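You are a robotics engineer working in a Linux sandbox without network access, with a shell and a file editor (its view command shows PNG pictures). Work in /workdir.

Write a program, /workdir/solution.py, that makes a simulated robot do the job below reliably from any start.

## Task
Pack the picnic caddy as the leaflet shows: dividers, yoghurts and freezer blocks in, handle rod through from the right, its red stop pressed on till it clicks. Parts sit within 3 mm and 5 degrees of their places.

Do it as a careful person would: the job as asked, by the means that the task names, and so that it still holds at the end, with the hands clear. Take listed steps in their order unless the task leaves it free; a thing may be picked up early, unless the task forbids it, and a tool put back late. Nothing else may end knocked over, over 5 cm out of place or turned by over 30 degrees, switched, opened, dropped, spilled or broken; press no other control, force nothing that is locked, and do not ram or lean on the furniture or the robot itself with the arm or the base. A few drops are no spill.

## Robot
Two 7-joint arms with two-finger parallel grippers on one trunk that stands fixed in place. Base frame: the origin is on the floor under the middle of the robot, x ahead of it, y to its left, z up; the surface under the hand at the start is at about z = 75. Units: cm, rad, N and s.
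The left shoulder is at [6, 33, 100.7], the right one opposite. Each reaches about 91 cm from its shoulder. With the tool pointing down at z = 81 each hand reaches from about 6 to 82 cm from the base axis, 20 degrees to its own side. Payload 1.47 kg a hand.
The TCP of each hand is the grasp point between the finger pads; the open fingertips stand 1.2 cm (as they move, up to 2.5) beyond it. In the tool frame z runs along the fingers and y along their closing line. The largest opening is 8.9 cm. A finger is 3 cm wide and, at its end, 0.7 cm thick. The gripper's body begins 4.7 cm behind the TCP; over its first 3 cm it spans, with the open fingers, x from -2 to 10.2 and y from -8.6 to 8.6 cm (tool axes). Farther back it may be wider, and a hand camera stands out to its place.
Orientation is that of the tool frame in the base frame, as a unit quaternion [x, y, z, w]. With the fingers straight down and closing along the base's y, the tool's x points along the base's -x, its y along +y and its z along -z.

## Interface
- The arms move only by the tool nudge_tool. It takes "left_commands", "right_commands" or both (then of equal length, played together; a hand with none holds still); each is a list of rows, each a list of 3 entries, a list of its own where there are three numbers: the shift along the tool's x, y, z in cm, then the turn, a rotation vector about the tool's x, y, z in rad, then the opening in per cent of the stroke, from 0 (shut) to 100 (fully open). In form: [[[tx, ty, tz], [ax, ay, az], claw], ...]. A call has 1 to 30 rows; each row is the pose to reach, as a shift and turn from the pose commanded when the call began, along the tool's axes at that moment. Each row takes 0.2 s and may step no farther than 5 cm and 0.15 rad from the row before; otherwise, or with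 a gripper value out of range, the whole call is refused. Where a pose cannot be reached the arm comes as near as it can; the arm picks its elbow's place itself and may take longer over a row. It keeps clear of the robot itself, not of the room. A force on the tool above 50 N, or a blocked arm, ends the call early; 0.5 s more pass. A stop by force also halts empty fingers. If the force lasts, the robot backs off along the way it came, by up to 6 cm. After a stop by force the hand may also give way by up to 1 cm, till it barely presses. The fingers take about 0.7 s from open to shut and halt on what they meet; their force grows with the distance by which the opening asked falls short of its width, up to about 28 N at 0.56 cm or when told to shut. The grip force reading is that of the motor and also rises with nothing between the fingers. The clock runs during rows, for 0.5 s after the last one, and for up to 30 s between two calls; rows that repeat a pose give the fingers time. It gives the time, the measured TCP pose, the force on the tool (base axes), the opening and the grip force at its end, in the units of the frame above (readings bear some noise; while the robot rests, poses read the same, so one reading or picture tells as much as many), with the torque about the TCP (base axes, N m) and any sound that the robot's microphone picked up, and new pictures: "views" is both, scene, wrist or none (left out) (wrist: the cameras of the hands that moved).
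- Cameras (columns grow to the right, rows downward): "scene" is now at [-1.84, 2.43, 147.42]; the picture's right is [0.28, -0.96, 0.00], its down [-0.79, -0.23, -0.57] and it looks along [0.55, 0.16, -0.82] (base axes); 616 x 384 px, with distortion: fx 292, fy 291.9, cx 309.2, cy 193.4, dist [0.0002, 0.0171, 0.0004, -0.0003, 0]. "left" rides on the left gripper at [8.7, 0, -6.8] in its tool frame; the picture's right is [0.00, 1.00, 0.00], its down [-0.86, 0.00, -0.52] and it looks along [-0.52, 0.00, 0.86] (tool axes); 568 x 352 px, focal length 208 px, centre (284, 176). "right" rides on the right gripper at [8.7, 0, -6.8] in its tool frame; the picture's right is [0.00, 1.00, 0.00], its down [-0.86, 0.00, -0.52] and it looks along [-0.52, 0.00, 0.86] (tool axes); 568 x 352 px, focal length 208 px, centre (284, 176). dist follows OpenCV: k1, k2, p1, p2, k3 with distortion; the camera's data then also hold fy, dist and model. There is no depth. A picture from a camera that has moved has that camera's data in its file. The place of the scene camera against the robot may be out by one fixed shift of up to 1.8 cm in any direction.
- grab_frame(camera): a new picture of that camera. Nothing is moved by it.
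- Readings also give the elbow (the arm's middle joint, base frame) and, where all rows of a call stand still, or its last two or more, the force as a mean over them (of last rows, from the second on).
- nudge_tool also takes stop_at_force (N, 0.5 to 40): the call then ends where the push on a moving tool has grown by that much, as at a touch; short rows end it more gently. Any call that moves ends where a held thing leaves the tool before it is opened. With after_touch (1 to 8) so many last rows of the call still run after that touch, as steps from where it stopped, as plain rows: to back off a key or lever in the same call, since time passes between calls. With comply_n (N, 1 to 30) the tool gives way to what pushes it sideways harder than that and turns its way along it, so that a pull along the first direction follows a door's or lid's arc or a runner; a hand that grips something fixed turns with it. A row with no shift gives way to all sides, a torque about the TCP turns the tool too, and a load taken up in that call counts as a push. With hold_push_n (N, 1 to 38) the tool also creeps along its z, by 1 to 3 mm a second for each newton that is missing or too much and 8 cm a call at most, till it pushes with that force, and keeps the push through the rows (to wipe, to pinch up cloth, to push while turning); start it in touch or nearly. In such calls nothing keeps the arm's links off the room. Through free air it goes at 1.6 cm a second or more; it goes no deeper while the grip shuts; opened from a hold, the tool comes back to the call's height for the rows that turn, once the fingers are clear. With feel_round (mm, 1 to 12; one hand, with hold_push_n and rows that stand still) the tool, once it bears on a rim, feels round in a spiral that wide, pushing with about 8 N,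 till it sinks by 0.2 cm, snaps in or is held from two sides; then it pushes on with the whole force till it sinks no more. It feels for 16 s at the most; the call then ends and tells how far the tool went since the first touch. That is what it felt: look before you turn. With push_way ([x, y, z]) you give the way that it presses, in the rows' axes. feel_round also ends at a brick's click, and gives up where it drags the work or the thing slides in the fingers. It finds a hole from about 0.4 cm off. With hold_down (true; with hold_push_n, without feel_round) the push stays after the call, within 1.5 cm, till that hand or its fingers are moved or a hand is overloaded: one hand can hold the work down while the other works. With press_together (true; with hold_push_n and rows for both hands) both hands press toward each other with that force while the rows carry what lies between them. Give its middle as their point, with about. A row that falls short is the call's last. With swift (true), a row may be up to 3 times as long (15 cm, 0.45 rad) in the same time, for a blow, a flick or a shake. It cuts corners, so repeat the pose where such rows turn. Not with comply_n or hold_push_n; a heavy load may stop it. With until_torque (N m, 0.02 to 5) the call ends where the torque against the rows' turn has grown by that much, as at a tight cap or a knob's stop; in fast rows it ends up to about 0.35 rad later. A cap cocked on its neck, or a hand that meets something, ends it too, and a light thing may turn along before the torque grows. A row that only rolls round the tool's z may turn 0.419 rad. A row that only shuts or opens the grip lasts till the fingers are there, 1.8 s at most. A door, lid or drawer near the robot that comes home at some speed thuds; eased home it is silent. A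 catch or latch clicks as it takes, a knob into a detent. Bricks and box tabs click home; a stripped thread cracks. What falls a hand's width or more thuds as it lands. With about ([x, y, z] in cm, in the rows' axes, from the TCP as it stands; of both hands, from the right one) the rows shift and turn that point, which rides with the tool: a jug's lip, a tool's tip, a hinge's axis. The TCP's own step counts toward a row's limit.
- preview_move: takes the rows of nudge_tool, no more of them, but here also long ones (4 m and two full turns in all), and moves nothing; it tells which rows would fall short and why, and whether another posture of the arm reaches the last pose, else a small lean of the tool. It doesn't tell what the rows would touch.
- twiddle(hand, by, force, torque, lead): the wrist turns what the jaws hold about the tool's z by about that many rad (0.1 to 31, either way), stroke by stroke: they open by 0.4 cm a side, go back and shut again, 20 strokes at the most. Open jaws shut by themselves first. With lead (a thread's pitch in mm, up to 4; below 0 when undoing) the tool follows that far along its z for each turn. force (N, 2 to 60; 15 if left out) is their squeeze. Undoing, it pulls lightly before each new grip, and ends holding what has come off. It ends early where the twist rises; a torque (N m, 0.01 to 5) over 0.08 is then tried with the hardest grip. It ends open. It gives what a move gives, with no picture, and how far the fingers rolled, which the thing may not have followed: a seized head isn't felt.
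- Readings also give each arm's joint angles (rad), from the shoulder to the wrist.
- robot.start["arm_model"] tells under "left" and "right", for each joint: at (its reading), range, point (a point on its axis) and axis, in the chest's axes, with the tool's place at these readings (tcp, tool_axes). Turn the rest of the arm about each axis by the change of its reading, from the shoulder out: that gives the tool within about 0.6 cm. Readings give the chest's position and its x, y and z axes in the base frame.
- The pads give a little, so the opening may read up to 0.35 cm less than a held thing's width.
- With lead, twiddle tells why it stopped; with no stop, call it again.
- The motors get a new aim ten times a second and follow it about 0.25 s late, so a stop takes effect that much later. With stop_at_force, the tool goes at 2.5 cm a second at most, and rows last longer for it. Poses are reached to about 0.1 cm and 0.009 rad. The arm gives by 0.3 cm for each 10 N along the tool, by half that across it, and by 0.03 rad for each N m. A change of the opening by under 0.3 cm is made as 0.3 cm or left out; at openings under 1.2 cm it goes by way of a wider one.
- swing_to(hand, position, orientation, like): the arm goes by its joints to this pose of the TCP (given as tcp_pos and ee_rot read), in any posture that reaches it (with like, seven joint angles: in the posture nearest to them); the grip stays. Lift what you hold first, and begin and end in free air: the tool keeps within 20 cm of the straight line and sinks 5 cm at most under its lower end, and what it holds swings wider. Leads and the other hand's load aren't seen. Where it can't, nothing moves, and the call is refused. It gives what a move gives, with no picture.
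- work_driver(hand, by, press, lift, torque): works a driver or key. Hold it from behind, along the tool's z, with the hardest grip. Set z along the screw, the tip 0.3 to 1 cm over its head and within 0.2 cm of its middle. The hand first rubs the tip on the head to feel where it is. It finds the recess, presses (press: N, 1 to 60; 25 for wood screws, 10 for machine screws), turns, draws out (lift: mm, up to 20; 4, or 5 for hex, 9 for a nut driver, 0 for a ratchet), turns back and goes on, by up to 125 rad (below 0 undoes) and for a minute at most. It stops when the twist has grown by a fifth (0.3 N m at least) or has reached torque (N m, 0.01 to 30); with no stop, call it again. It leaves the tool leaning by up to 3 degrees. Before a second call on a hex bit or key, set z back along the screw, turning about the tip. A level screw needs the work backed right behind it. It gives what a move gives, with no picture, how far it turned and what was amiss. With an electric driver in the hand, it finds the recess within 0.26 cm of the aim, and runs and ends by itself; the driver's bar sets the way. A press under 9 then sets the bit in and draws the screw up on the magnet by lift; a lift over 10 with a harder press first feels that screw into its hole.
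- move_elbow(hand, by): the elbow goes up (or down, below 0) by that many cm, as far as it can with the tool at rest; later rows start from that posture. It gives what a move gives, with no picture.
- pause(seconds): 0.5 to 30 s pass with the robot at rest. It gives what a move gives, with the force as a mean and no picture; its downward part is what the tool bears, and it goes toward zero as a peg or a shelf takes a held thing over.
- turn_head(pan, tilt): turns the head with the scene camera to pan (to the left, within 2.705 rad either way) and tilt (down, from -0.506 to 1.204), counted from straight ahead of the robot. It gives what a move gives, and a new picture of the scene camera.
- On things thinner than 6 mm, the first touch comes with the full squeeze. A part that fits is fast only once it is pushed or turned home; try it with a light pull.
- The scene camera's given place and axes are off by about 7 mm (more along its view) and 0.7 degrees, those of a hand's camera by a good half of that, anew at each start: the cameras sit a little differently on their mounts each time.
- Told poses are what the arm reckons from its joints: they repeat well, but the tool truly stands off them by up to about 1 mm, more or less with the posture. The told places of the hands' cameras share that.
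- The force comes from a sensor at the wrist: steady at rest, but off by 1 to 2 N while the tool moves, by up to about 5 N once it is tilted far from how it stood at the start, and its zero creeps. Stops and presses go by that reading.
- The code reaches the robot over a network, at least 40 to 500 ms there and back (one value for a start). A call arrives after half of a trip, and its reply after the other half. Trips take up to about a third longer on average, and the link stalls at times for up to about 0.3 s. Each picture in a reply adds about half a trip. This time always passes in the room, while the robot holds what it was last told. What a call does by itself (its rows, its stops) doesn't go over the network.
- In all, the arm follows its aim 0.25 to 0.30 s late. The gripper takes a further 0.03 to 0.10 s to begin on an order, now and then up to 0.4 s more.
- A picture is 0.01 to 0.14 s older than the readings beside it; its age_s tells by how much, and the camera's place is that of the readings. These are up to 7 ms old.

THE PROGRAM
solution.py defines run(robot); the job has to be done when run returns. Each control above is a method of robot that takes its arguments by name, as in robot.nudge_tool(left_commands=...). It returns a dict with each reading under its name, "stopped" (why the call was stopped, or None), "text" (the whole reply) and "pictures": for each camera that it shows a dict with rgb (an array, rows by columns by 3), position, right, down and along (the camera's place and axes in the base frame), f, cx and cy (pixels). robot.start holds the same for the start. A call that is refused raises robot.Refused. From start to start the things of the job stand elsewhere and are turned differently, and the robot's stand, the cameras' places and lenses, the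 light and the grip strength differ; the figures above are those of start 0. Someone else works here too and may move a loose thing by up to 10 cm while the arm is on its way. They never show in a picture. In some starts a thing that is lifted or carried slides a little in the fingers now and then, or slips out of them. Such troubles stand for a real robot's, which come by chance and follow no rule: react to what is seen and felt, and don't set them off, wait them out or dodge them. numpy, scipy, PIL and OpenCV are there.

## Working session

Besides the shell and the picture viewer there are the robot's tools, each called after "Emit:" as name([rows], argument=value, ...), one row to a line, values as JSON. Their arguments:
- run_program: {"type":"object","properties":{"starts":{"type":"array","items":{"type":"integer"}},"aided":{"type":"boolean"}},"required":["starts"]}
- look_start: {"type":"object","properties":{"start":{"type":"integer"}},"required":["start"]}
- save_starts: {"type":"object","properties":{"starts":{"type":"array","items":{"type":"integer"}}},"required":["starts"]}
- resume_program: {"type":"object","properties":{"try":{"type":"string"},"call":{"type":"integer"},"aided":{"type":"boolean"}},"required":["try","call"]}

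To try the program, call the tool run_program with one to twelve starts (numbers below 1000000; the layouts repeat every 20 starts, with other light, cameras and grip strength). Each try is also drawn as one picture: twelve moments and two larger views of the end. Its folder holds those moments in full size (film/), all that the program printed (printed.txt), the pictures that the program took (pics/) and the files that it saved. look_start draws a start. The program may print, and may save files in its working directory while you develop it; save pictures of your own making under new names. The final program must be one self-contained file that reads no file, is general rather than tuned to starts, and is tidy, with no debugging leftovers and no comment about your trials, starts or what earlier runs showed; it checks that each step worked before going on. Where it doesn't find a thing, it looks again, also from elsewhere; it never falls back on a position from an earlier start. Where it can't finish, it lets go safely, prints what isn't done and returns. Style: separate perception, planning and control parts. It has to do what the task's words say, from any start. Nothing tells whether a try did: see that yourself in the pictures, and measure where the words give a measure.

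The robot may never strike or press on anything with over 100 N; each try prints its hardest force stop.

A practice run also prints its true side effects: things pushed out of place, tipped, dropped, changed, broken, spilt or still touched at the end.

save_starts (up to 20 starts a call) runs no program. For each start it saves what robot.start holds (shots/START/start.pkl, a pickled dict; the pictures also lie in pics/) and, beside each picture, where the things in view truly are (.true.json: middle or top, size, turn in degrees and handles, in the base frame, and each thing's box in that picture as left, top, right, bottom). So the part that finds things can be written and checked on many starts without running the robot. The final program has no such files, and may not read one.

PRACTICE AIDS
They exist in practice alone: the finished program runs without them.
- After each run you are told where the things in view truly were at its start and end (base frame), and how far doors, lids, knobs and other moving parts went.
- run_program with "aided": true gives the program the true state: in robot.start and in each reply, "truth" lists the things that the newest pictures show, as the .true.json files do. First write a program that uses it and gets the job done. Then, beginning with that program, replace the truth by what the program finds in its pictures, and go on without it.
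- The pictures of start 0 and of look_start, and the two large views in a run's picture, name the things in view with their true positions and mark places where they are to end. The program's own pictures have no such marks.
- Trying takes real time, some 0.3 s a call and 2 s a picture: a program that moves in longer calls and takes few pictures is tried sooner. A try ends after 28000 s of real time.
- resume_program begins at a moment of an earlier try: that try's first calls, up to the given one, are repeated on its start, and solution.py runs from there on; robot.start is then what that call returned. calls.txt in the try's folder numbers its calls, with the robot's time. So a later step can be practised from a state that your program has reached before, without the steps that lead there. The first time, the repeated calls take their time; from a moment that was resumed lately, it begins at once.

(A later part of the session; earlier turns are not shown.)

View /workdir/m0.png

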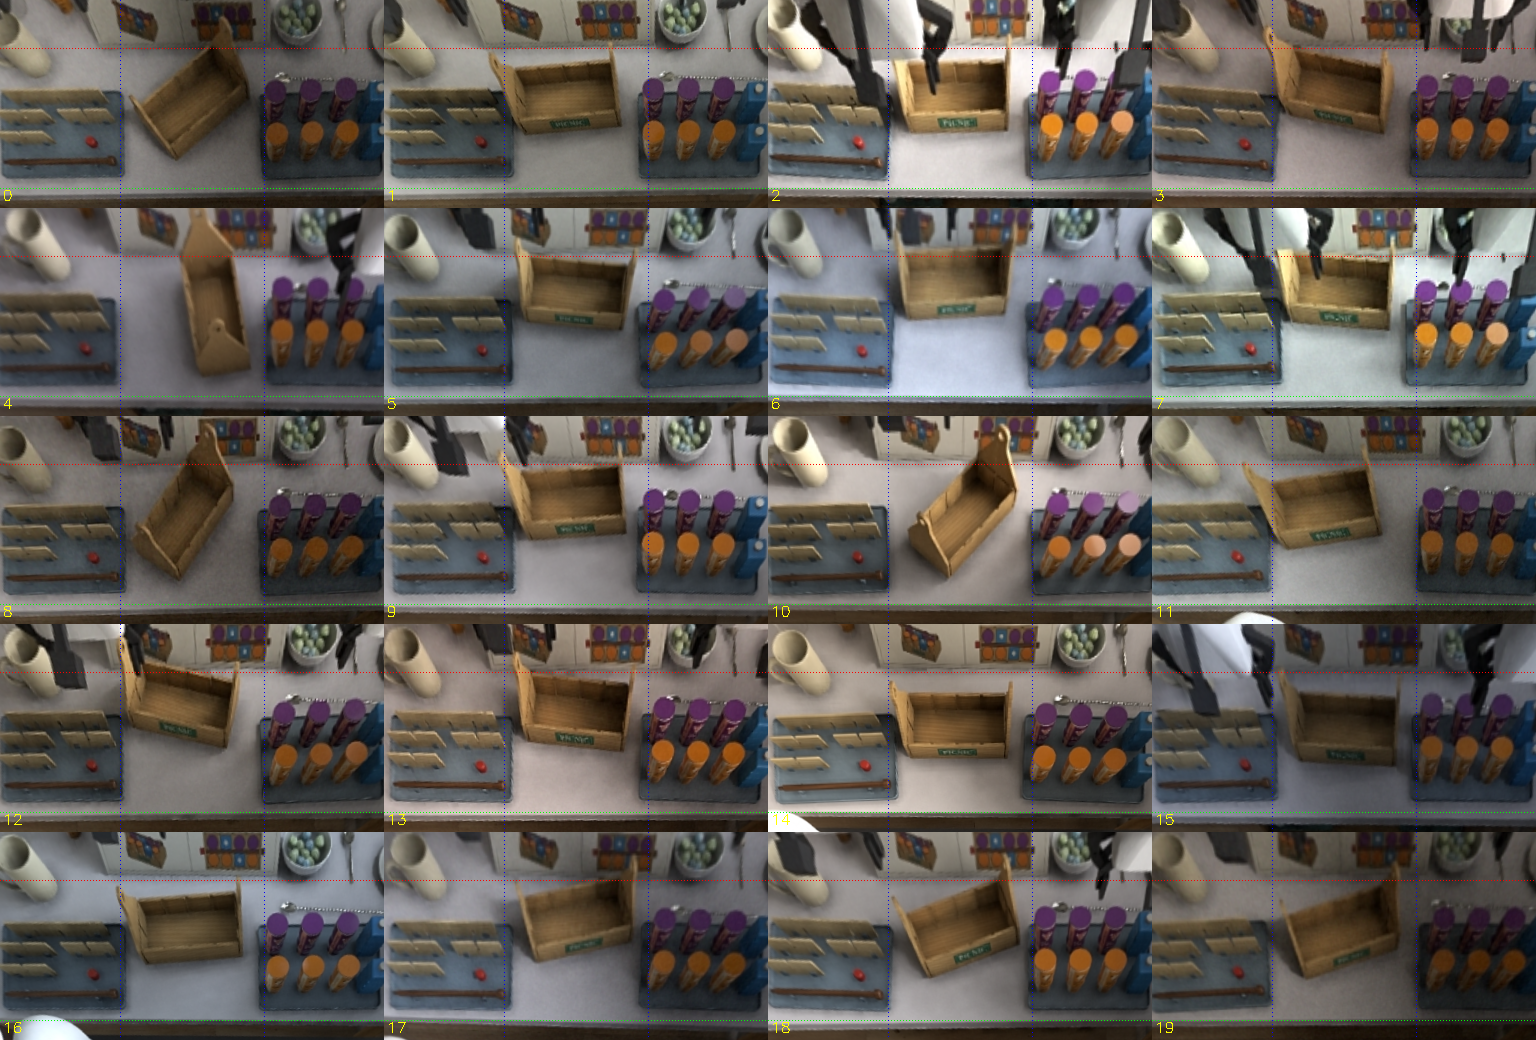

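```bash
cd /workdir && wc -l src/*.py && cat src/a_geom.py src/b_kit.py
```

```text
   212 src/a_geom.py
   154 src/b_kit.py
   348 src/c_fit.py
   245 src/d_find.py
   260 src/d_table.py
   217 src/e_plan.py
   332 src/e_ways.py
   123 src/f_arms.py
   219 src/g_pilot.py
   452 src/h_job.py
  2562 total
"""Packs the picnic caddy: dividers, freezer blocks, yoghurts, the handle rod and its stop.

Perception finds things by colour and fits their known shapes to the edges in the pictures.
Planning chooses hands, grips and paths. Control moves the arms by eye and by feel.
The job, at the end of the file, takes the leaflet's steps in order and checks each one.

Lengths are in cm and angles in degrees, unless a name or a docstring says otherwise.
A pose is a 4 x 4 matrix.
"""

from collections import namedtuple
from functools import lru_cache, partial
from itertools import product

import cv2
import numpy as np
from scipy.linalg import block_diag
from scipy.ndimage import maximum_filter
from scipy.spatial import ConvexHull
from scipy.spatial.transform import Rotation

# ======================================================================================
# Geometry
# ======================================================================================

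X, Y, Z = np.eye(3)


class Trouble(Exception):
    """A step did not work out."""


def unit(v):
    v = np.asarray(v, float)
    return v / np.maximum(np.linalg.norm(v, axis=-1, keepdims=True), 1e-12)


def rotation(vector):
    return Rotation.from_rotvec(np.array(vector, float)).as_matrix()


def rotvec(matrix):
    return Rotation.from_matrix(matrix[:3, :3]).as_rotvec()


def pose(position=(0, 0, 0), matrix=np.eye(3)):
    result = np.eye(4)
    result[:3, :3], result[:3, 3] = matrix[:3, :3], position
    return result


def shift(x=0.0, y=0.0, z=0.0):
    return pose((x, y, z))


def turn(axis, degrees):
    return pose(matrix=rotation(np.radians(degrees) * np.asarray(axis, float)))


def flat(x, y, z, yaw):
    return shift(x, y, z) @ turn(Z, yaw)


def inverse(frame):
    return pose(-frame[:3, :3].T @ frame[:3, 3], frame[:3, :3].T)


def apply(frame, points):
    return np.asarray(points, float) @ frame[:3, :3].T + frame[:3, 3]


def adjoint(frame):
    """Turns a small shift and turn in a frame's own axes into one in its parent's."""
    axes = frame[:3, :3]
    return np.block([[axes, np.cross(frame[:3, 3], axes.T).T], [np.zeros((3, 3)), axes]])


def moved(frame, offset):
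    """The frame shifted along the base's axes."""
    return pose(frame[:3, 3] + offset, frame)


def spun(frame, toward):
    """The frame turned about its z axis till its x axis points toward a direction, as nearly as it can."""
    return frame @ turn(Z, np.degrees(np.arctan2(toward @ frame[:3, 1], toward @ frame[:3, 0])))


def yaw_of(frame):
    return float(np.degrees(np.arctan2(frame[1, 0], frame[0, 0])))


def wrap(angle, period=360.0):
    return (angle + period / 2) % period - period / 2


def angle_between(a, b):
    return float(np.degrees(np.arccos(np.clip(unit(a) @ unit(b), -1, 1))))


def gap(a, b):
    """Distance and angle between two poses."""
    return (float(np.linalg.norm(a[:3, 3] - b[:3, 3])),
            float(np.degrees(np.linalg.norm(rotvec(inverse(a) @ b)))))


def box(xs, ys, zs):
    return np.array([(x, y, z) for x in xs for y in ys for z in zs], float)


def ring(radius, z, count):
    angles = np.arange(count) * 2 * np.pi / count
    return np.c_[radius * np.cos(angles), radius * np.sin(angles), np.full(count, z)]


def blunt_box(xs, ys, zs, chamfer):
    inner = [np.array(span) + [chamfer, -chamfer] for span in (xs, ys, zs)]
    return np.vstack([box(xs, *inner[1:]), box(inner[0], ys, inner[2]), box(*inner[:2], zs)])


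class Solids:
    """A union of convex solids, each given by its corners."""

    def __init__(self, corners):
        self.corners = [np.asarray(c, float) for c in corners]
        hulls = [np.unique(ConvexHull(c).equations.round(5), axis=0) for c in self.corners]
        self.planes = np.tile([0.0, 0, 0, -1], (len(hulls), max(map(len, hulls)), 1))
        for row, hull in zip(self.planes, hulls):
            row[:len(hull)] = hull
        self.normals = self.planes[..., :3].reshape(-1, 3).T.astype('f4')
        self.low, self.high = np.vstack(self.corners).min(0), np.vstack(self.corners).max(0)

    def depth(self, points):
        """Roughly the signed distance of each point from the surface, below 0 inside."""
        heights = (points @ self.normals).reshape(len(points), *self.planes.shape[:2])
        return (heights + self.planes[..., 3]).max(2).min(1)

    def may_block(self, eye, points):
        """Whether the line from the eye to each point passes through the bounding box."""
        crossings = (np.array([self.low, self.high]) - eye)[:, None] / (points - eye + 1e-9)
        return np.maximum(crossings.min(0).max(1), 0) < np.minimum(crossings.max(0).min(1), 1)

    def blocks(self, eye, points, margin=0.08):
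        """Whether the line from the eye to each point passes through a solid."""
        rays = (points - eye).astype('f4')
        rate = (rays @ self.normals).reshape(len(points), *self.planes.shape[:2])
        rate[rate == 0] = 1e-9
        crossing = -(self.planes[..., :3] @ eye + self.planes[..., 3]).astype('f4') / rate
        enter = np.where(rate < 0, crossing, 0).max(2)
        leave = np.where(rate > 0, crossing, 1).min(2)
        length = np.linalg.norm(rays, axis=1)[:, None]
        return ((np.minimum(leave, 1) - np.maximum(enter, 0)) * length > margin).any(1)


class Shape(Solids):
    """Solids together with points along the edges that a camera can see."""

    def __init__(self, corners, spacing=0.4, rims=(), profile=None):
        super().__init__(corners)
        self.profile, self.spacing = profile, spacing
        found = [] if profile is not None else [self._sharp_edges()]
        for radius, frame in rims:
            circle = ring(radius, 0, max(16, int(2 * np.pi * radius / spacing)))
            found.append((apply(frame, circle), unit(np.cross(Z, circle)) @ frame[:3, :3].T))
        self.points, self.tangents = (np.vstack(part) for part in zip(*found))
        hoops = [ring(radius, z, 8) for a, b in zip(profile or [], (profile or [])[1:])
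                 for radius, z in np.linspace(a, b, 2 + int((b[1] - a[1]) / 1.2))[1:-1]]
        self.skeleton = np.vstack([self.points, *self.corners, *hoops])

    def _sharp_edges(self):
        points, tangents = [], []
        for corners in self.corners:
            hull = ConvexHull(corners)
            for face, neighbours in enumerate(hull.neighbors):
                for other in neighbours[neighbours > face]:
                    if hull.equations[face, :3] @ hull.equations[other, :3] < 0.999:
                        a, b = corners[np.intersect1d(hull.simplices[face], hull.simplices[other])]
                        count = max(1, round(np.linalg.norm(b - a) / self.spacing))
                        points.append(a + np.outer((np.arange(count) + 0.5) / count, b - a))
                        tangents.append(np.tile(unit(b - a), (count, 1)))
        points, tangents = np.vstack(points), np.vstack(tangents)
        across = unit(np.cross(tangents, [0.31, 0.57, 0.76]))
        filled = np.mean([self.depth(points + 0.02 * (c * across + s * np.cross(tangents, across))) < 0
                          for c, s, _ in ring(1, 0, 20)], axis=0)
        return points[filled < 0.42], tangents[filled < 0.42]

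    def edges(self, eye):
        """Edge points and their tangents, with the outline of a round shape seen from the eye."""
        points, tangents = [self.points], [self.tangents]
        profile = self.profile or []
        for (r0, z0), (r1, z1) in zip(profile, profile[1:]):
            if z1 - z0 < 0.3:
                continue
            cosine = (r0 + (r1 - r0) / (z1 - z0) * (eye[2] - z0)) / max(np.hypot(*eye[:2]), 1e-6)
            if abs(cosine) >= 1:
                continue
            count = max(1, round((z1 - z0) / self.spacing))
            for side in (-1, 1):
                angle = np.arctan2(eye[1], eye[0]) + side * np.arccos(cosine)
                out = np.array([np.cos(angle), np.sin(angle), 0])
                a, b = r0 * out + z0 * Z, r1 * out + z1 * Z
                points.append(a + np.outer((np.arange(count) + 0.5) / count, b - a))
                tangents.append(np.tile(unit(b - a), (count, 1)))
        return np.vstack(points), np.vstack(tangents)


def turned_shape(profile, rims, spacing):
    """A shape that is round about its z axis, from (radius, height) pairs."""
    slices = [np.vstack([ring(r0, z0, 16), ring(r1, z1, 16)])
              for (r0, z0), (r1, z1) in zip(profile, profile[1:]) if z1 > z0]
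    circles = [(profile[i][0], shift(z=profile[i][1])) for i in rims]
    return Shape(slices, spacing, circles, profile)


# ======================================================================================
# The kit and the gripper
# ======================================================================================
# The caddy's frame lies on the table under its middle: x to the right and y to the back,
# for someone who faces its label. Every part's frame lies in the part's middle.

CADDY_HALF_LENGTH, CADDY_HALF_WIDTH = 12.14, 6.24
GABLE_INSIDE, WALL_INSIDE, LINER = 11.49, 5.75, 0.3
WALL_TOP, FLOOR_TOP = 5.48, 0.7
GROOVE_WIDTH, GROOVES = 0.6, (-5.68, 0.0, 5.68)
HOLE_HEIGHT, HOLE_RADIUS, CADDY_HEIGHT = 14.04, 0.74, 15.8
DIVIDER_HEIGHT, DIVIDER_THICKNESS = 4.8, 0.5
ROD_TIP, ROD_SHOULDER, ROD_NECK, ROD_END = -13.5, -12.4, 12.1, 13.5
CAP_FOOT, CAP_WIDTH = 3.97, 1.76
TABLE_TOP, TRAY_FLOOR, TRAY_RIM, ROD_CRADLE = 75.0, 0.4, 1.2, 0.48


def caddy_shape():
    half, wide, slot = CADDY_HALF_LENGTH, CADDY_HALF_WIDTH, GROOVE_WIDTH / 2
    ear = [(1.72, 11.0)] + [(1.72 * c, CADDY_HEIGHT - 1.72 * (1 - s)) for c, s, _ in ring(1, 0, 24)[:7]]
    roof = [(wide, 0), (wide, 5.83), (1.7, 12.28)]
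    corners = [box((-half, half), (-wide, wide), (0, FLOOR_TOP))]
    holes = []
    stops = [-GABLE_INSIDE - slot, *GROOVES, GABLE_INSIDE + slot]
    for s in (-1, 1):
        faces = (s * GABLE_INSIDE, s * half)
        for outline in (roof, ear):
            corners.append([(x, t * y, z) for x in faces for y, z in outline for t in (-1, 1)])
        holes += [(HOLE_RADIUS, shift(x, 0, HOLE_HEIGHT) @ turn(Y, 90)) for x in faces]
        corners.append(box((-half, half), (s * WALL_INSIDE, s * wide), (0, WALL_TOP)))
        for a, b in zip(stops, stops[1:]):
            corners.append(box((a + slot, b - slot), (s * (WALL_INSIDE - LINER), s * WALL_INSIDE),
                               (0, WALL_TOP)))
        for t in (-1, 1):
            corners.append(box((s * (GABLE_INSIDE - LINER), s * GABLE_INSIDE),
                               (t * slot, t * WALL_INSIDE), (0, WALL_TOP)))
    return Shape(corners, 0.5, holes)


def divider_shape(length, slots, side):
    """A plate along x, with slots from its middle to its upper (side 1) or lower edge."""
    faces, edge, slot = np.array([-0.5, 0.5]) * DIVIDER_THICKNESS, side * DIVIDER_HEIGHT / 2, 0.29
    stops = [-length / 2 - slot, *slots, length / 2 + slot]
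    teeth = [box((a + slot, b - slot), faces, (0, edge)) for a, b in zip(stops, stops[1:])]
    return Shape([box((-length / 2, length / 2), faces, (0, -edge))] + teeth, 0.3)


def tray_shape():
    outline = [(15 - 1.2 * (1 - c), 10.5 - 1.2 * (1 - s)) for c, s, _ in ring(1, 0, 12)[:4]]
    floor = [(i * x, j * y, z) for x, y in outline for i in (-1, 1) for j in (-1, 1) for z in (0, TRAY_FLOOR)]
    rims = [box((-14, 14), (s * 10.1, s * 10.5), (0, TRAY_RIM)) for s in (-1, 1)]
    rims += [box((s * 14.6, s * 15), (-9.5, 9.5), (0, TRAY_RIM)) for s in (-1, 1)]
    return Shape([floor] + rims, 1.0)


def clips_shape():
    """What holds the dividers and the rod on the left tray."""
    clips = [(x, 3.2, 0.65) for x in (-11.1, -3.7, 3.7, 11.1)] + [(x, -1.8, 0.65) for x in (-11.1, -3.7)]
    clips += [(x, y, half) for x in (-8.4, 8.4) for y, half in ((8.0, 0.65), (-7.2, 1.15))]
    return Shape([box((x - 0.7, x + 0.7), (y - half, y + half), (0, 2.0)) for x, y, half in clips], 0.7)


def yoghurt_shape(*radii):
    return turned_shape(list(zip(radii, (-4.9, -3.65, -1.65, -0.3, 1.5, 3.4, 4.9))), (0, 6), 0.4)


SHAPES = {
    'caddy': caddy_shape(),
    'tray': tray_shape(),
    'clips': clips_shape(),
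    'backdrop': Shape([box((-80, 80), (22.0, 26), (0, 18)), box((-80, 80), (25.5, 45), (0, 28))], 20),
    'leeway': Shape([box((-CADDY_HALF_LENGTH - 8, CADDY_HALF_LENGTH + 8), (-10, 10), (0, CADDY_HEIGHT))], 20),
    'short divider': divider_shape(11.4, (0.0,), 1),
    'long divider': divider_shape(22.8, GROOVES, -1),
    'freezer block': Shape([blunt_box((-2.17, 2.17), (-2.17, 2.17), (-4.85, CAP_FOOT), 0.24),
                            np.vstack([ring(CAP_WIDTH / 2, z, 12) for z in (3.9, 4.85)])], 0.45),
    'grape yoghurt': yoghurt_shape(1.69, 1.83, 2.21, 2.16, 2.28, 2.3, 2.35),
    'orange yoghurt': yoghurt_shape(1.7, 1.85, 2.24, 2.18, 2.33, 2.39, 2.36),
    'rod': turned_shape([(0.3, ROD_TIP), (0.41, ROD_TIP + 0.12), (0.41, ROD_SHOULDER), (0.55, ROD_SHOULDER),
                         (0.675, ROD_SHOULDER + 0.13), (0.675, ROD_NECK), (1.125, ROD_NECK),
                         (1.125, ROD_END - 0.35), (0.8, ROD_END)], (0, 1, 4, 6, 7, 8), 0.3),
    'stop': turned_shape([(1.15, -0.9), (1.15, 0.62), (0.87, 0.9)], (0, 1, 2), 0.2),
}

WIDTHS = {'caddy': 0.8, 'short divider': 0.5, 'long divider': 0.5, 'freezer block': 4.34,
          'grape yoghurt': 4.48, 'orange yoghurt': 4.65, 'rod': 1.35, 'stop': 2.3}
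COUNTS = {'orange yoghurt': 3, 'grape yoghurt': 3, 'freezer block': 2, 'long divider': 1, 'short divider': 3,
          'rod': 1, 'stop': 1}


def cell(kind, column, row):
    return shift(5.68 * (column - 2.5), 2.84 * row, FLOOR_TOP - SHAPES[kind].low[2])


def rod_place(tip):
    """The rod's pose in line with the holes, with its tip at this x."""
    return shift(tip - ROD_TIP, 0, HOLE_HEIGHT) @ turn(Y, 90)


def stop_place(short):
    """The stop's pose in line with the threaded rod, this far short of home."""
    return shift(ROD_SHOULDER + 0.04 - 0.9 - short, 0, HOLE_HEIGHT - 0.065) @ turn(Y, -90)


BACK, FRONT = 1, -1
DIVIDERS = ([('short divider', flat(x, 0, FLOOR_TOP + DIVIDER_HEIGHT / 2, 90)) for x in GROOVES]
            + [('long divider', shift(z=FLOOR_TOP + DIVIDER_HEIGHT / 2))])
ITEMS = [(kind, cell(kind, column, row)) for kind, row, columns in (
    ('freezer block', BACK, (2,)), ('freezer block', FRONT, (3,)),
    ('grape yoghurt', BACK, (1, 3, 4)), ('orange yoghurt', FRONT, (1, 2, 4))) for column in columns]
ROD_HOME, STOP_HOME = rod_place(CADDY_HALF_LENGTH - ROD_NECK + ROD_TIP), stop_place(0)
PLACES = DIVIDERS + ITEMS + [('rod', ROD_HOME), ('stop', STOP_HOME)]

FULL_OPENING = 8.89
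PAD_HALF_WIDTH, PAD_THICKNESS, PAD_LENGTH = 1.5, 0.65, 3.8
PAD_MIDDLE = 1.6 * Z
CAMERA_PLACE = np.array([8.7, 0, -6.8])


def fingertip(opening):
    """How far the fingertips stand beyond the TCP; they swing on links."""
    return float(np.sqrt(5.5 ** 2 - (opening / 2 - 0.9) ** 2) - 2.95)


def gripper_corners(opening):
    """The gripper in its tool frame: the two pads first, the camera last."""
    half, tip = opening / 2, fingertip(opening)
    knuckle, knuckle_z = np.interp(opening, (0, 2.5, 5.2, 8.9), (5.1, 5.9, 6.9, 8.3)), -3.7 - 0.35 * opening
    pads, links = [], []
    for s in (-1, 1):
        pads.append(box((-PAD_HALF_WIDTH, PAD_HALF_WIDTH), (s * half, s * (half + PAD_THICKNESS)),
                        (tip - PAD_LENGTH, tip)))
        links.append(box((-0.85, 0.85), (s * (half + 0.3), s * (half + 1.3)), (tip - 4.5, tip - 1.0)))
        outline = [(half + 0.3, tip - 3.8), (half + 1.7, tip - 3.8), (knuckle, knuckle_z),
                   (4.5, -8.5), (1.5, -8.5), (0.9 + 0.3 * half, -4.7)]
        links.append([(x, s * y, z) for y, z in outline for x in (-1.3, 1.3)])
    body = np.vstack([box((-2.3, 2.9), (-5, 5), (-4.7,)), box((-3.6, 3.6), (-5, 5), (-11, -16))])
    return pads + links + [body, box((-5.5, -2), (-2, 2), (-7.5, -12)), box((6.5, 10.2), (-2, 2), (-6.2, -9.5))]


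WRIST = box((-4.5, 4.5), (-4.5, 4.5), (-16, -28))


@lru_cache(None)
def gripper_shape(opening):
    """The gripper with the wrist behind it."""
    return Shape(gripper_corners(opening) + [WRIST], 0.5)


def arm_solids(tool, opening, elbow, with_camera):
    """A gripper and the forearm that leads to it, in the tool frame."""
    forearm = np.vstack([joint + box(*[(-6, 6)] * 3) for joint in (-25 * Z, apply(inverse(tool), elbow))])
    return Solids(gripper_corners(opening)[:None if with_camera else -1] + [WRIST, forearm])
```

```bash
cd /workdir && cat src/h_job.py | head -420
```

```text
# ======================================================================================
# The job
# ======================================================================================

ATTEMPTS = 8
LEVEL, ACROSS_THE_ROD = [0, 1], [1, 2]
GOOD_FIT, FAIR_FIT = 0.65, 0.85


def succeeds(name, action):
    """Carry out an action; if anything goes wrong, say what."""
    try:
        action()
    except Exception as trouble:
        print(f'{name}: {trouble}')
        return False
    return True


class Job:
    """The leaflet's steps. Each can be taken up again from whatever state the table is in."""

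    def __init__(self, robot):
        self.table = Table()
        self.pilot = Pilot(robot, self.table)
        self.vain_looks, self.disturbed = 0, False

    def steps(self):
        """Each step's name, its action, and whether it can be made up for when the packing is checked."""
        return ([('find the kit', self.survey, False), ('turn the label to the front', self.square_caddy, False)]
                + [(f'put in the {kind}', partial(self.put_divider, kind, place), False) for kind, place in DIVIDERS]
                + [(f'put in the {kind}', partial(self.put_item, kind, place), True) for kind, place in ITEMS]
                + [('put in all yoghurts and freezer blocks', self.inspect, False),
                   ('thread the rod', self.put_rod, False), ('press the stop on', self.put_stop, False),
                   ('check the result', self.check, False)])

    def do(self):
        """Take the steps in order; gives the names of those that aren't done."""
        steps = self.steps()
        while steps and (self.attempt(*steps[0][:2]) or steps[0][2]):
            steps.pop(0)
        self.finish()
        return ([name for name, _, _ in steps]
                or [f'seat the {kind}' for kind, place in PLACES if not self.table.seated(kind, place, 1)])

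    def attempt(self, name, step):
        for _ in range(ATTEMPTS):
            if succeeds(name, step):
                return True
            succeeds('recover', self.recover)
        return False

    def survey(self):
        pilot, table = self.pilot, self.table
        views = pilot.look('scene', *HANDS)
        if self.vain_looks % 3 == 0:
            for view in views:
                balance_white(view)
        for pan in (0.6, -0.6, 0.1) if self.vain_looks else ():
            views += pilot.glance(pan)
        self.vain_looks += 1
        table.sketch(views)
        views = []
        for hand, tray, shares in (('right', 1, (0.0, 0.3)), ('left', 0, (0.15, 0.65))):
            spot = table.trays[tray].pose[:3, 3]
            spots = [spot + share * (table.caddy.pose[:3, 3] - spot) for share in shares]
            views += pilot.circle(hand, *spots, self.vain_looks - 1)
            pilot.park(hand)
        table.calibrate(views, *pilot.look('scene'))
        self.vain_looks = 0

    def recover(self):
        """After trouble: see what the hands still hold, raise them, and find whatever has moved."""
        pilot, table = self.pilot, self.table
        self.disturbed = True
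        if not table.known:
            return
        for hand in HANDS:
            part = table.held_by(hand)
            if part is table.caddy:
                self.drop_off(hand)
            elif part and not pilot.holds(hand):
                table.forget(part, pilot.tools)
                pilot.grip(hand, release_opening(part.kind, inverse(part.pose)))
        for hand in HANDS:
            part = table.held_by(hand)
            pilot.raise_elbow(hand)
            if not self.threaded(part):
                pilot.rise(hand)
                if part and part.doubts:
                    self.put_back(hand)
                    table.forget(part, None)
        table.review(pilot.look('scene', *HANDS))
        if not any(map(table.held_by, HANDS)):
            self.search()

    def threaded(self, part):
        """Whether a part is the rod, and sticks in the right gable."""
        if not part or part.kind != 'rod':
            return False
        hole = apply(inverse(self.pilot.located(part)), (GABLE_INSIDE + 0.3, 0, HOLE_HEIGHT))
        return np.hypot(*hole[:2]) < 0.8 and ROD_TIP - 0.3 < hole[2] < ROD_END

    def search(self):
        """Look for missing parts: first where they were last seen, then all over the table."""
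        pilot, table = self.pilot, self.table
        spots = table.clues + [body.pose[:3, 3] for body in (table.caddy, *table.trays) if self.vain_looks < 3]
        table.clues = []
        for spot in spots:
            if table.missing():
                hand = nearer_hand(spot)
                views = pilot.circle(hand, spot, spot, self.vain_looks)
                table.review(views)
                table.add_packed(views)
                table.add_missing(views, fallen=True)
        table.clues = table.clues if table.missing() else []
        self.vain_looks = self.vain_looks + 1 if table.missing() else 0

    def square_caddy(self):
        pilot, table, caddy = self.pilot, self.table, self.table.caddy
        if stands_square(table):
            return
        goal = square_place(table)
        cost, way, poses = plan_turn(table, goal, 2.8)
        if cost > 2 * TOO_HARD:
            raise Trouble('no hand can turn the caddy')
        self.put_back(way.hand)
        pilot.park(OTHER[way.hand])
        pilot.pick(way, 2.8)
        pilot.travel(way.hand, thinned([pilot.tools[way.hand]] + [frame @ way.grip for frame in poses], 2.0))
        pilot.set_down(caddy, goal)
        table.rest(caddy, goal)
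        pilot.grip(way.hand, way.opening)
        pilot.rise(way.hand)
        views = pilot.look(way.hand, 'scene')
        table.track(views, caddy)
        table.read_label(views)
        if not stands_square(table):
            raise Trouble('the caddy does not face the front')

    def spare(self, kind):
        if not self.table.spare(kind):
            self.search()
        if not self.table.spare(kind):
            raise Trouble(f'no {kind} was found')
        return self.table.spare(kind)

    def in_hand(self, kind):
        """The part of a kind that is held already, if any; anything else, or in doubt, is put back."""
        for hand in HANDS:
            part = self.table.held_by(hand)
            if part and (part.kind != kind or part.doubts):
                self.put_back(hand)
        return next(filter(holder, self.table.of_kind(kind)), None)

    def take(self, cost, way, what, lift=2.5):
        """Pick a part up; the other hand is parked first, unless it is already up there to watch it go in."""
        if cost > 2 * TOO_HARD:
            raise Trouble(f'there is no way to take the {what}')
        watched = 'divider' in what or what == 'stop'
        if not watched or self.pilot.tools[OTHER[way.hand]][2, 3] < TABLE_TOP + CADDY_HEIGHT + 3:
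            self.pilot.park(OTHER[way.hand])
        self.pilot.pick(way, lift)
        return way.part

    def fetch(self, kind, place):
        """Get a part by its top into a hand that reaches its place; gives the part, and its pose in that place."""
        table, part = self.table, self.in_hand(kind)
        if not part:
            cost, way = plan_fetch(table, self.spare(kind), place)
            if cost > TOO_HARD and 'divider' not in kind and way and stands(way.part.at()):
                self.set_aside(self.take(*plan_lift(table, [way.part], any_grips(kind)), kind))
                cost, way = plan_fetch(table, [way.part], place)
            elif cost > TOO_HARD and way:
                self.make_room(way.part)
            part = self.take(cost, way, kind)
        if part.pose[2, 2] > -0.7:
            self.hand_over(part, place)
        return part, plan_delivery(table, part.carrier, part, place, inverse(part.pose))[1]

    def make_room(self, part):
        """Set aside a neighbour that keeps the fingers from a part, which may then settle differently."""
        cost, way = plan_clearing(self.table, part)
        if cost < TOO_HARD:
            part.doubts += 1
            self.set_aside(self.take(cost, way, way.part.kind))
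            raise Trouble(f'the {way.part.kind} was in the way and has been set aside')

    def hand_over(self, part, place):
        """Pass a part that is held by its side to the other hand, which takes it by its top."""
        pilot, giver = self.pilot, part.carrier
        cost, frame, grip = plan_handover(self.table, part, place)
        if cost > TOO_HARD:
            self.set_aside(part)
            self.table.forget(part, None)
            raise Trouble(f'the {part.kind} has to be taken anew')
        pilot.park(OTHER[giver])
        pilot.fly(giver, pilot.above(giver, frame @ inverse(part.pose)))
        pilot.take_over(part, OTHER[giver], grip, 3.5)
        pilot.park(giver)

    def set_aside(self, part):
        cost, frame = plan_setting_aside(self.table, part)
        self.pilot.put_down(part, frame if cost < 2 * TOO_HARD else part.origin)

    def put_divider(self, kind, place):
        pilot, table = self.pilot, self.table
        if table.seated(kind, place, 1):
            return
        if not table.packed():
            self.square_caddy()
        part, place = self.fetch(kind, place)
        hand, hover = part.carrier, shift(z=WALL_TOP - FLOOR_TOP + 0.35) @ place
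        pilot.fly(hand, pilot.above(hand, pilot.holding(part, place @ turn(Z, 18 * (kind == 'long divider')))))
        x = place[0, 3] + 2.0 * SIDES[hand] * (kind == 'long divider')
        pilot.watch(OTHER[hand], (x + 19 * SIDES[hand], -19, 25), (x, 0, 6))
        table.track(pilot.look(*HANDS), table.caddy, part)
        # The long divider only just fits between the gables: it goes down askew and is turned square below.
        near = shift(z=0.9) @ hover @ turn(Z, 18 * (kind == 'long divider'))
        if pilot.feel(hand, pilot.holding(part, near), 6, 0.5):
            raise Trouble('it met something over the caddy')
        if kind == 'long divider':
            pilot.align(part, near, LEVEL, 0.15, 1)
            pilot.feel(hand, pilot.holding(part, hover), 6, 0.5)
        if not any(self.slide_in(part, hover @ change, place) for change in probing(kind)[:15]):
            part.doubts += 1
            raise Trouble('it does not go into its grooves')
        part.pose = inverse(pilot.tools[hand]) @ table.caddy.pose @ place
        pilot.let_go(part)
        table.track(pilot.look(*HANDS), table.caddy, part)

    def slide_in(self, part, aim, place):
        """Lower a divider from a pose over its grooves; if it meets something, raise it again and tell so."""
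        pilot, hand = self.pilot, part.carrier
        pilot.align(part, aim, LEVEL, 0.05, 3)
        top, floor = pilot.tools[hand], pilot.holding(part, place)[2, 3]
        bottom = moved(top, (floor - 0.4 - top[2, 3]) * Z)
        if not pilot.feel(hand, moved(top, -0.95 * Z), 3, 0.08):
            pilot.feel(hand, bottom, 5, 0.17)
        if 0.3 < pilot.tools[hand][2, 3] - floor < 2.0:
            pilot.feel(hand, bottom, 12, 0.12)
        if pilot.tools[hand][2, 3] - floor < 0.3:
            return True
        pilot.go(hand, top, 0.5)
        return False

    def put_item(self, kind, place):
        pilot, table = self.pilot, self.table
        if not table.seated(kind, place, 4):
            part, place = self.fetch(kind, place)
            hand, before = part.carrier, part.pose
            pilot.fly(hand, pilot.above(hand, pilot.holding(part, place)))
            if table.confirm(pilot.look(hand), table.caddy, part) or slide(part, before) > 0.3:
                pilot.watch(OTHER[hand], place[:3, 3] + (19 * SIDES[hand], -19, 22), place[:3, 3] + 11 * Z)
                table.track(pilot.look(*HANDS), table.caddy, part)
            # Unless it has clearly slid, it was seen better before it was gripped.
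            if slide(part, before) < 0.35:
                part.pose = before
            else:
                pilot.go(hand, pilot.above(hand, pilot.holding(part, place)))
            self.stand_in(part, place)
        while self.correct(kind, place):
            pass
        if not table.seated(kind, place, 4):
            raise Trouble('it does not stand in its compartment')

    def correct(self, kind, place):
        """Lift an item that is a little off its place and set it down again, a few times at most; tells if so."""
        table, part = self.table, self.table.seated(kind, place, 4)
        if not part or part.corrections > 2 or table.seated(kind, place, GOOD_FIT):
            return False
        part.corrections += 1
        place = min((place @ turn(Z, yaw) for yaw in spins(kind)), key=lambda option: gap(option, part.pose)[1])
        cost, way = plan_pick(table, [part], [table.caddy.pose @ place])
        if cost < TOO_HARD:
            self.stand_in(self.take(cost, way, kind, 0.6), place)
        return cost < TOO_HARD

    def stand_in(self, part, place):
        pilot, hand = self.pilot, part.carrier
        pilot.set_down(part, self.table.caddy.pose @ place)
        pilot.let_go(part)
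        self.table.track(pilot.look(hand), self.table.caddy, part)

    def look_over(self, hand, limit):
        """Look at the caddy from all sides; tells whether every item sits within a limit of misfit."""
        table, middle = self.table, self.table.caddy.pose[:3, 3]
        table.review(self.pilot.circle(hand, middle, middle), from_above=True)
        self.disturbed = False
        return all(table.seated(kind, place, limit) for kind, place in ITEMS)

    def check(self, limit=1):
        hand = nearer_hand(self.table.caddy.pose[:3, 3])
        self.pilot.park(OTHER[hand])
        return self.look_over(hand, limit)

    def inspect(self):
        """Put right whatever item is off its place; once the rod is in, the fingers have no room for that."""
        for limit in (GOOD_FIT, GOOD_FIT, FAIR_FIT):
            if self.check(limit):
                return
            for kind, place in ITEMS:
                self.put_item(kind, place)

    def put_rod(self):
        """The right hand starts the rod; the left takes it on between the gables and brings it home."""
        pilot, table, caddy = self.pilot, self.table, self.table.caddy
        if table.seated('rod', ROD_HOME, 1.3):
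            return
        rod = self.in_hand('rod') or (table.of_kind('rod') or self.spare('rod'))[0]
        if self.threaded(rod) and not holder(rod):
            choices = {'left': rod_grips('left', (ROD_TIP + 4.5, -6.5)), 'right': rod_grips('right', (5.5, 8, 10.3))}
            self.take(*plan_lift(table, [rod], choices), 'rod', 0)
        if not self.threaded(rod):
            self.fetch_rod(rod)
            if self.disturbed and not self.look_over('left', FAIR_FIT):
                self.put_back('right')
                self.inspect()
                rod = self.spare('rod')[0]
                self.fetch_rod(rod)
            pilot.watch('left', (11, -18, 28), (15, 0, 13))
            self.thread(rod, CADDY_HALF_LENGTH, CADDY_HALF_LENGTH - 3)
        if rod.carrier == 'right':
            pilot.align(rod, rod_place(self.tip(rod)), ACROSS_THE_ROD, 0.15, 1)
            onward = rod_place(CADDY_HALF_LENGTH + 2.7 + ROD_TIP - inverse(rod.pose)[2, 3])
            grip = rod_grip('left', ROD_TIP + 4.5)
            pilot.fly('left', pilot.above('left', caddy.pose @ shift(-4, 0, 4) @ onward @ grip))
            pilot.feel('right', pilot.holding(rod, onward), 9, 0.5)
            pilot.take_over(rod, 'left', grip)
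        pilot.watch('right', (12, -21, 24), (-5, 0, 12))
        self.thread(rod, -GABLE_INSIDE, ROD_HOME[0, 3] + ROD_TIP - 0.5)
        pilot.let_go(rod, WIDTHS['rod'] + 1.5)
        table.track(pilot.look(*HANDS), caddy, rod)
        if not table.seated('rod', ROD_HOME, 1.3):
            raise Trouble('it is not all the way in')

    def fetch_rod(self, rod):
        """Bring the rod before the right gable in the right hand, by way of the left one if need be.

        From then on, the place to put it back to is the empty right tray.
        """
        pilot, table = self.pilot, self.table
        if not holder(rod):
            choices = {'right': rod_grips('right', (5.5, 7.5, 10, 4)), 'left': rod_grips('left', (-4.5, -6.5, -9, -3))}
            choices['left'] = [(cost + 0.3, grip) for cost, grip in choices['left']]
            self.take(*plan_lift(table, [rod], choices), 'rod')
        if rod.carrier == 'left':
            meeting = pose(meeting_point(table), table.caddy.pose @ turn(Y, 90))
            pilot.fly('left', pilot.above('left', meeting @ inverse(rod.pose)))
            pilot.take_over(rod, 'right', rod_grip('right', ROD_NECK - 1.8))
        rod.origin = table.trays[1].pose @ shift(z=TRAY_FLOOR + 1.0) @ turn(Y, 90)
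        pilot.fly('right', pilot.holding(rod, rod_place(CADDY_HALF_LENGTH + 3)))

    def tip(self, rod):
        return apply(self.pilot.located(rod), ROD_TIP * Z)[0]

    def thread(self, rod, face, end):
        """Bring the rod's tip through the hole in a gable's face, toward an end; both are given by their x."""
        pilot, hand = self.pilot, rod.carrier
        for _ in range(4):
            pilot.align(rod, rod_place(face + 0.6), ACROSS_THE_ROD, 0.1, 4)
            pilot.feel(hand, pilot.holding(rod, rod_place(end)), 5, 0.17)
            if self.tip(rod) < end + 0.9:
                return
            pilot.go(hand, pilot.holding(rod, rod_place(face + 0.6)), 0.5)
        raise Trouble('its tip does not go through the hole')

    def put_stop(self):
        """The left hand sets the stop on the rod's tip and presses it on; the right backs the rod."""
        pilot, table = self.pilot, self.table
        stop = table.seated('stop', STOP_HOME, 4) or self.fetch_stop()
        if holder(stop):
            pilot.fly('left', pilot.holding(stop, stop_place(4)))
            pilot.watch('right', (-3, -20, 23), (-14, 0, 13))
            pilot.align(stop, stop_place(2.5), ACROSS_THE_ROD, 0.1, 3)
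        self.bear_on('right', table.of_kind('rod')[0].pose[0, 3] + ROD_END)
        if holder(stop):
            self.start_stop(stop)
        self.bear_on('left', stop.shape.high[2] - stop.pose[0, 3])
        self.press()

    def fetch_stop(self):
        stop = self.in_hand('stop')
        if not stop:
            stop = self.take(*plan_lift(self.table, self.spare('stop'), {'left': stop_grips()}), 'stop')
            stop.pose = spun(stop.pose, -Z)
        return stop

    def start_stop(self, stop):
        """Slide the stop over the rod's tip, up to its catch, and leave it there."""
        pilot = self.pilot
        for _ in range(4):
            pilot.align(stop, stop_place(1.6), ACROSS_THE_ROD, 0.06, 3)
            met = pilot.feel('left', pilot.holding(stop, stop_place(-1.2)), 6, 0.12)
            if met and pilot.located(stop)[0, 3] > STOP_HOME[0, 3] - 0.45:
                pilot.let_go(stop, WIDTHS['stop'] + 1.5, -4 * self.table.caddy.pose[:3, 0] + 2 * Z)
                stop.pose = STOP_HOME
                return
            pilot.go('left', pilot.holding(stop, stop_place(1.6)), 0.5)
        raise Trouble('it does not go onto the rod')

    def bear_on(self, hand, distance):
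        """Set the side of the shut fingers against the end of the handle that is this far from the middle."""
        pilot, side = self.pilot, -SIDES[hand]
        spot = side * (distance + PAD_HALF_WIDTH), 0, HOLE_HEIGHT + 1.0
        touch = self.table.caddy.pose @ pointing(spot, 90 + 90 * side)
        pilot.grip(hand, 0)
        pilot.fly(hand, touch @ shift(1.5))
        if not pilot.feel(hand, touch @ shift(-0.8), 2.5, 0.1):
            raise Trouble(f'the {hand} hand does not meet the end of the handle')

    def press(self):
        """Press stop and rod together between the hands till the stop clicks."""
        pilot, way = self.pilot, 0.0
        pilot.clicked = False
        while not pilot.clicked and way < 3.5 and max(np.linalg.norm(pilot.force(hand)) for hand in HANDS) < 41:
            if pilot.advance_both(0.15):
                way = 0.0
```

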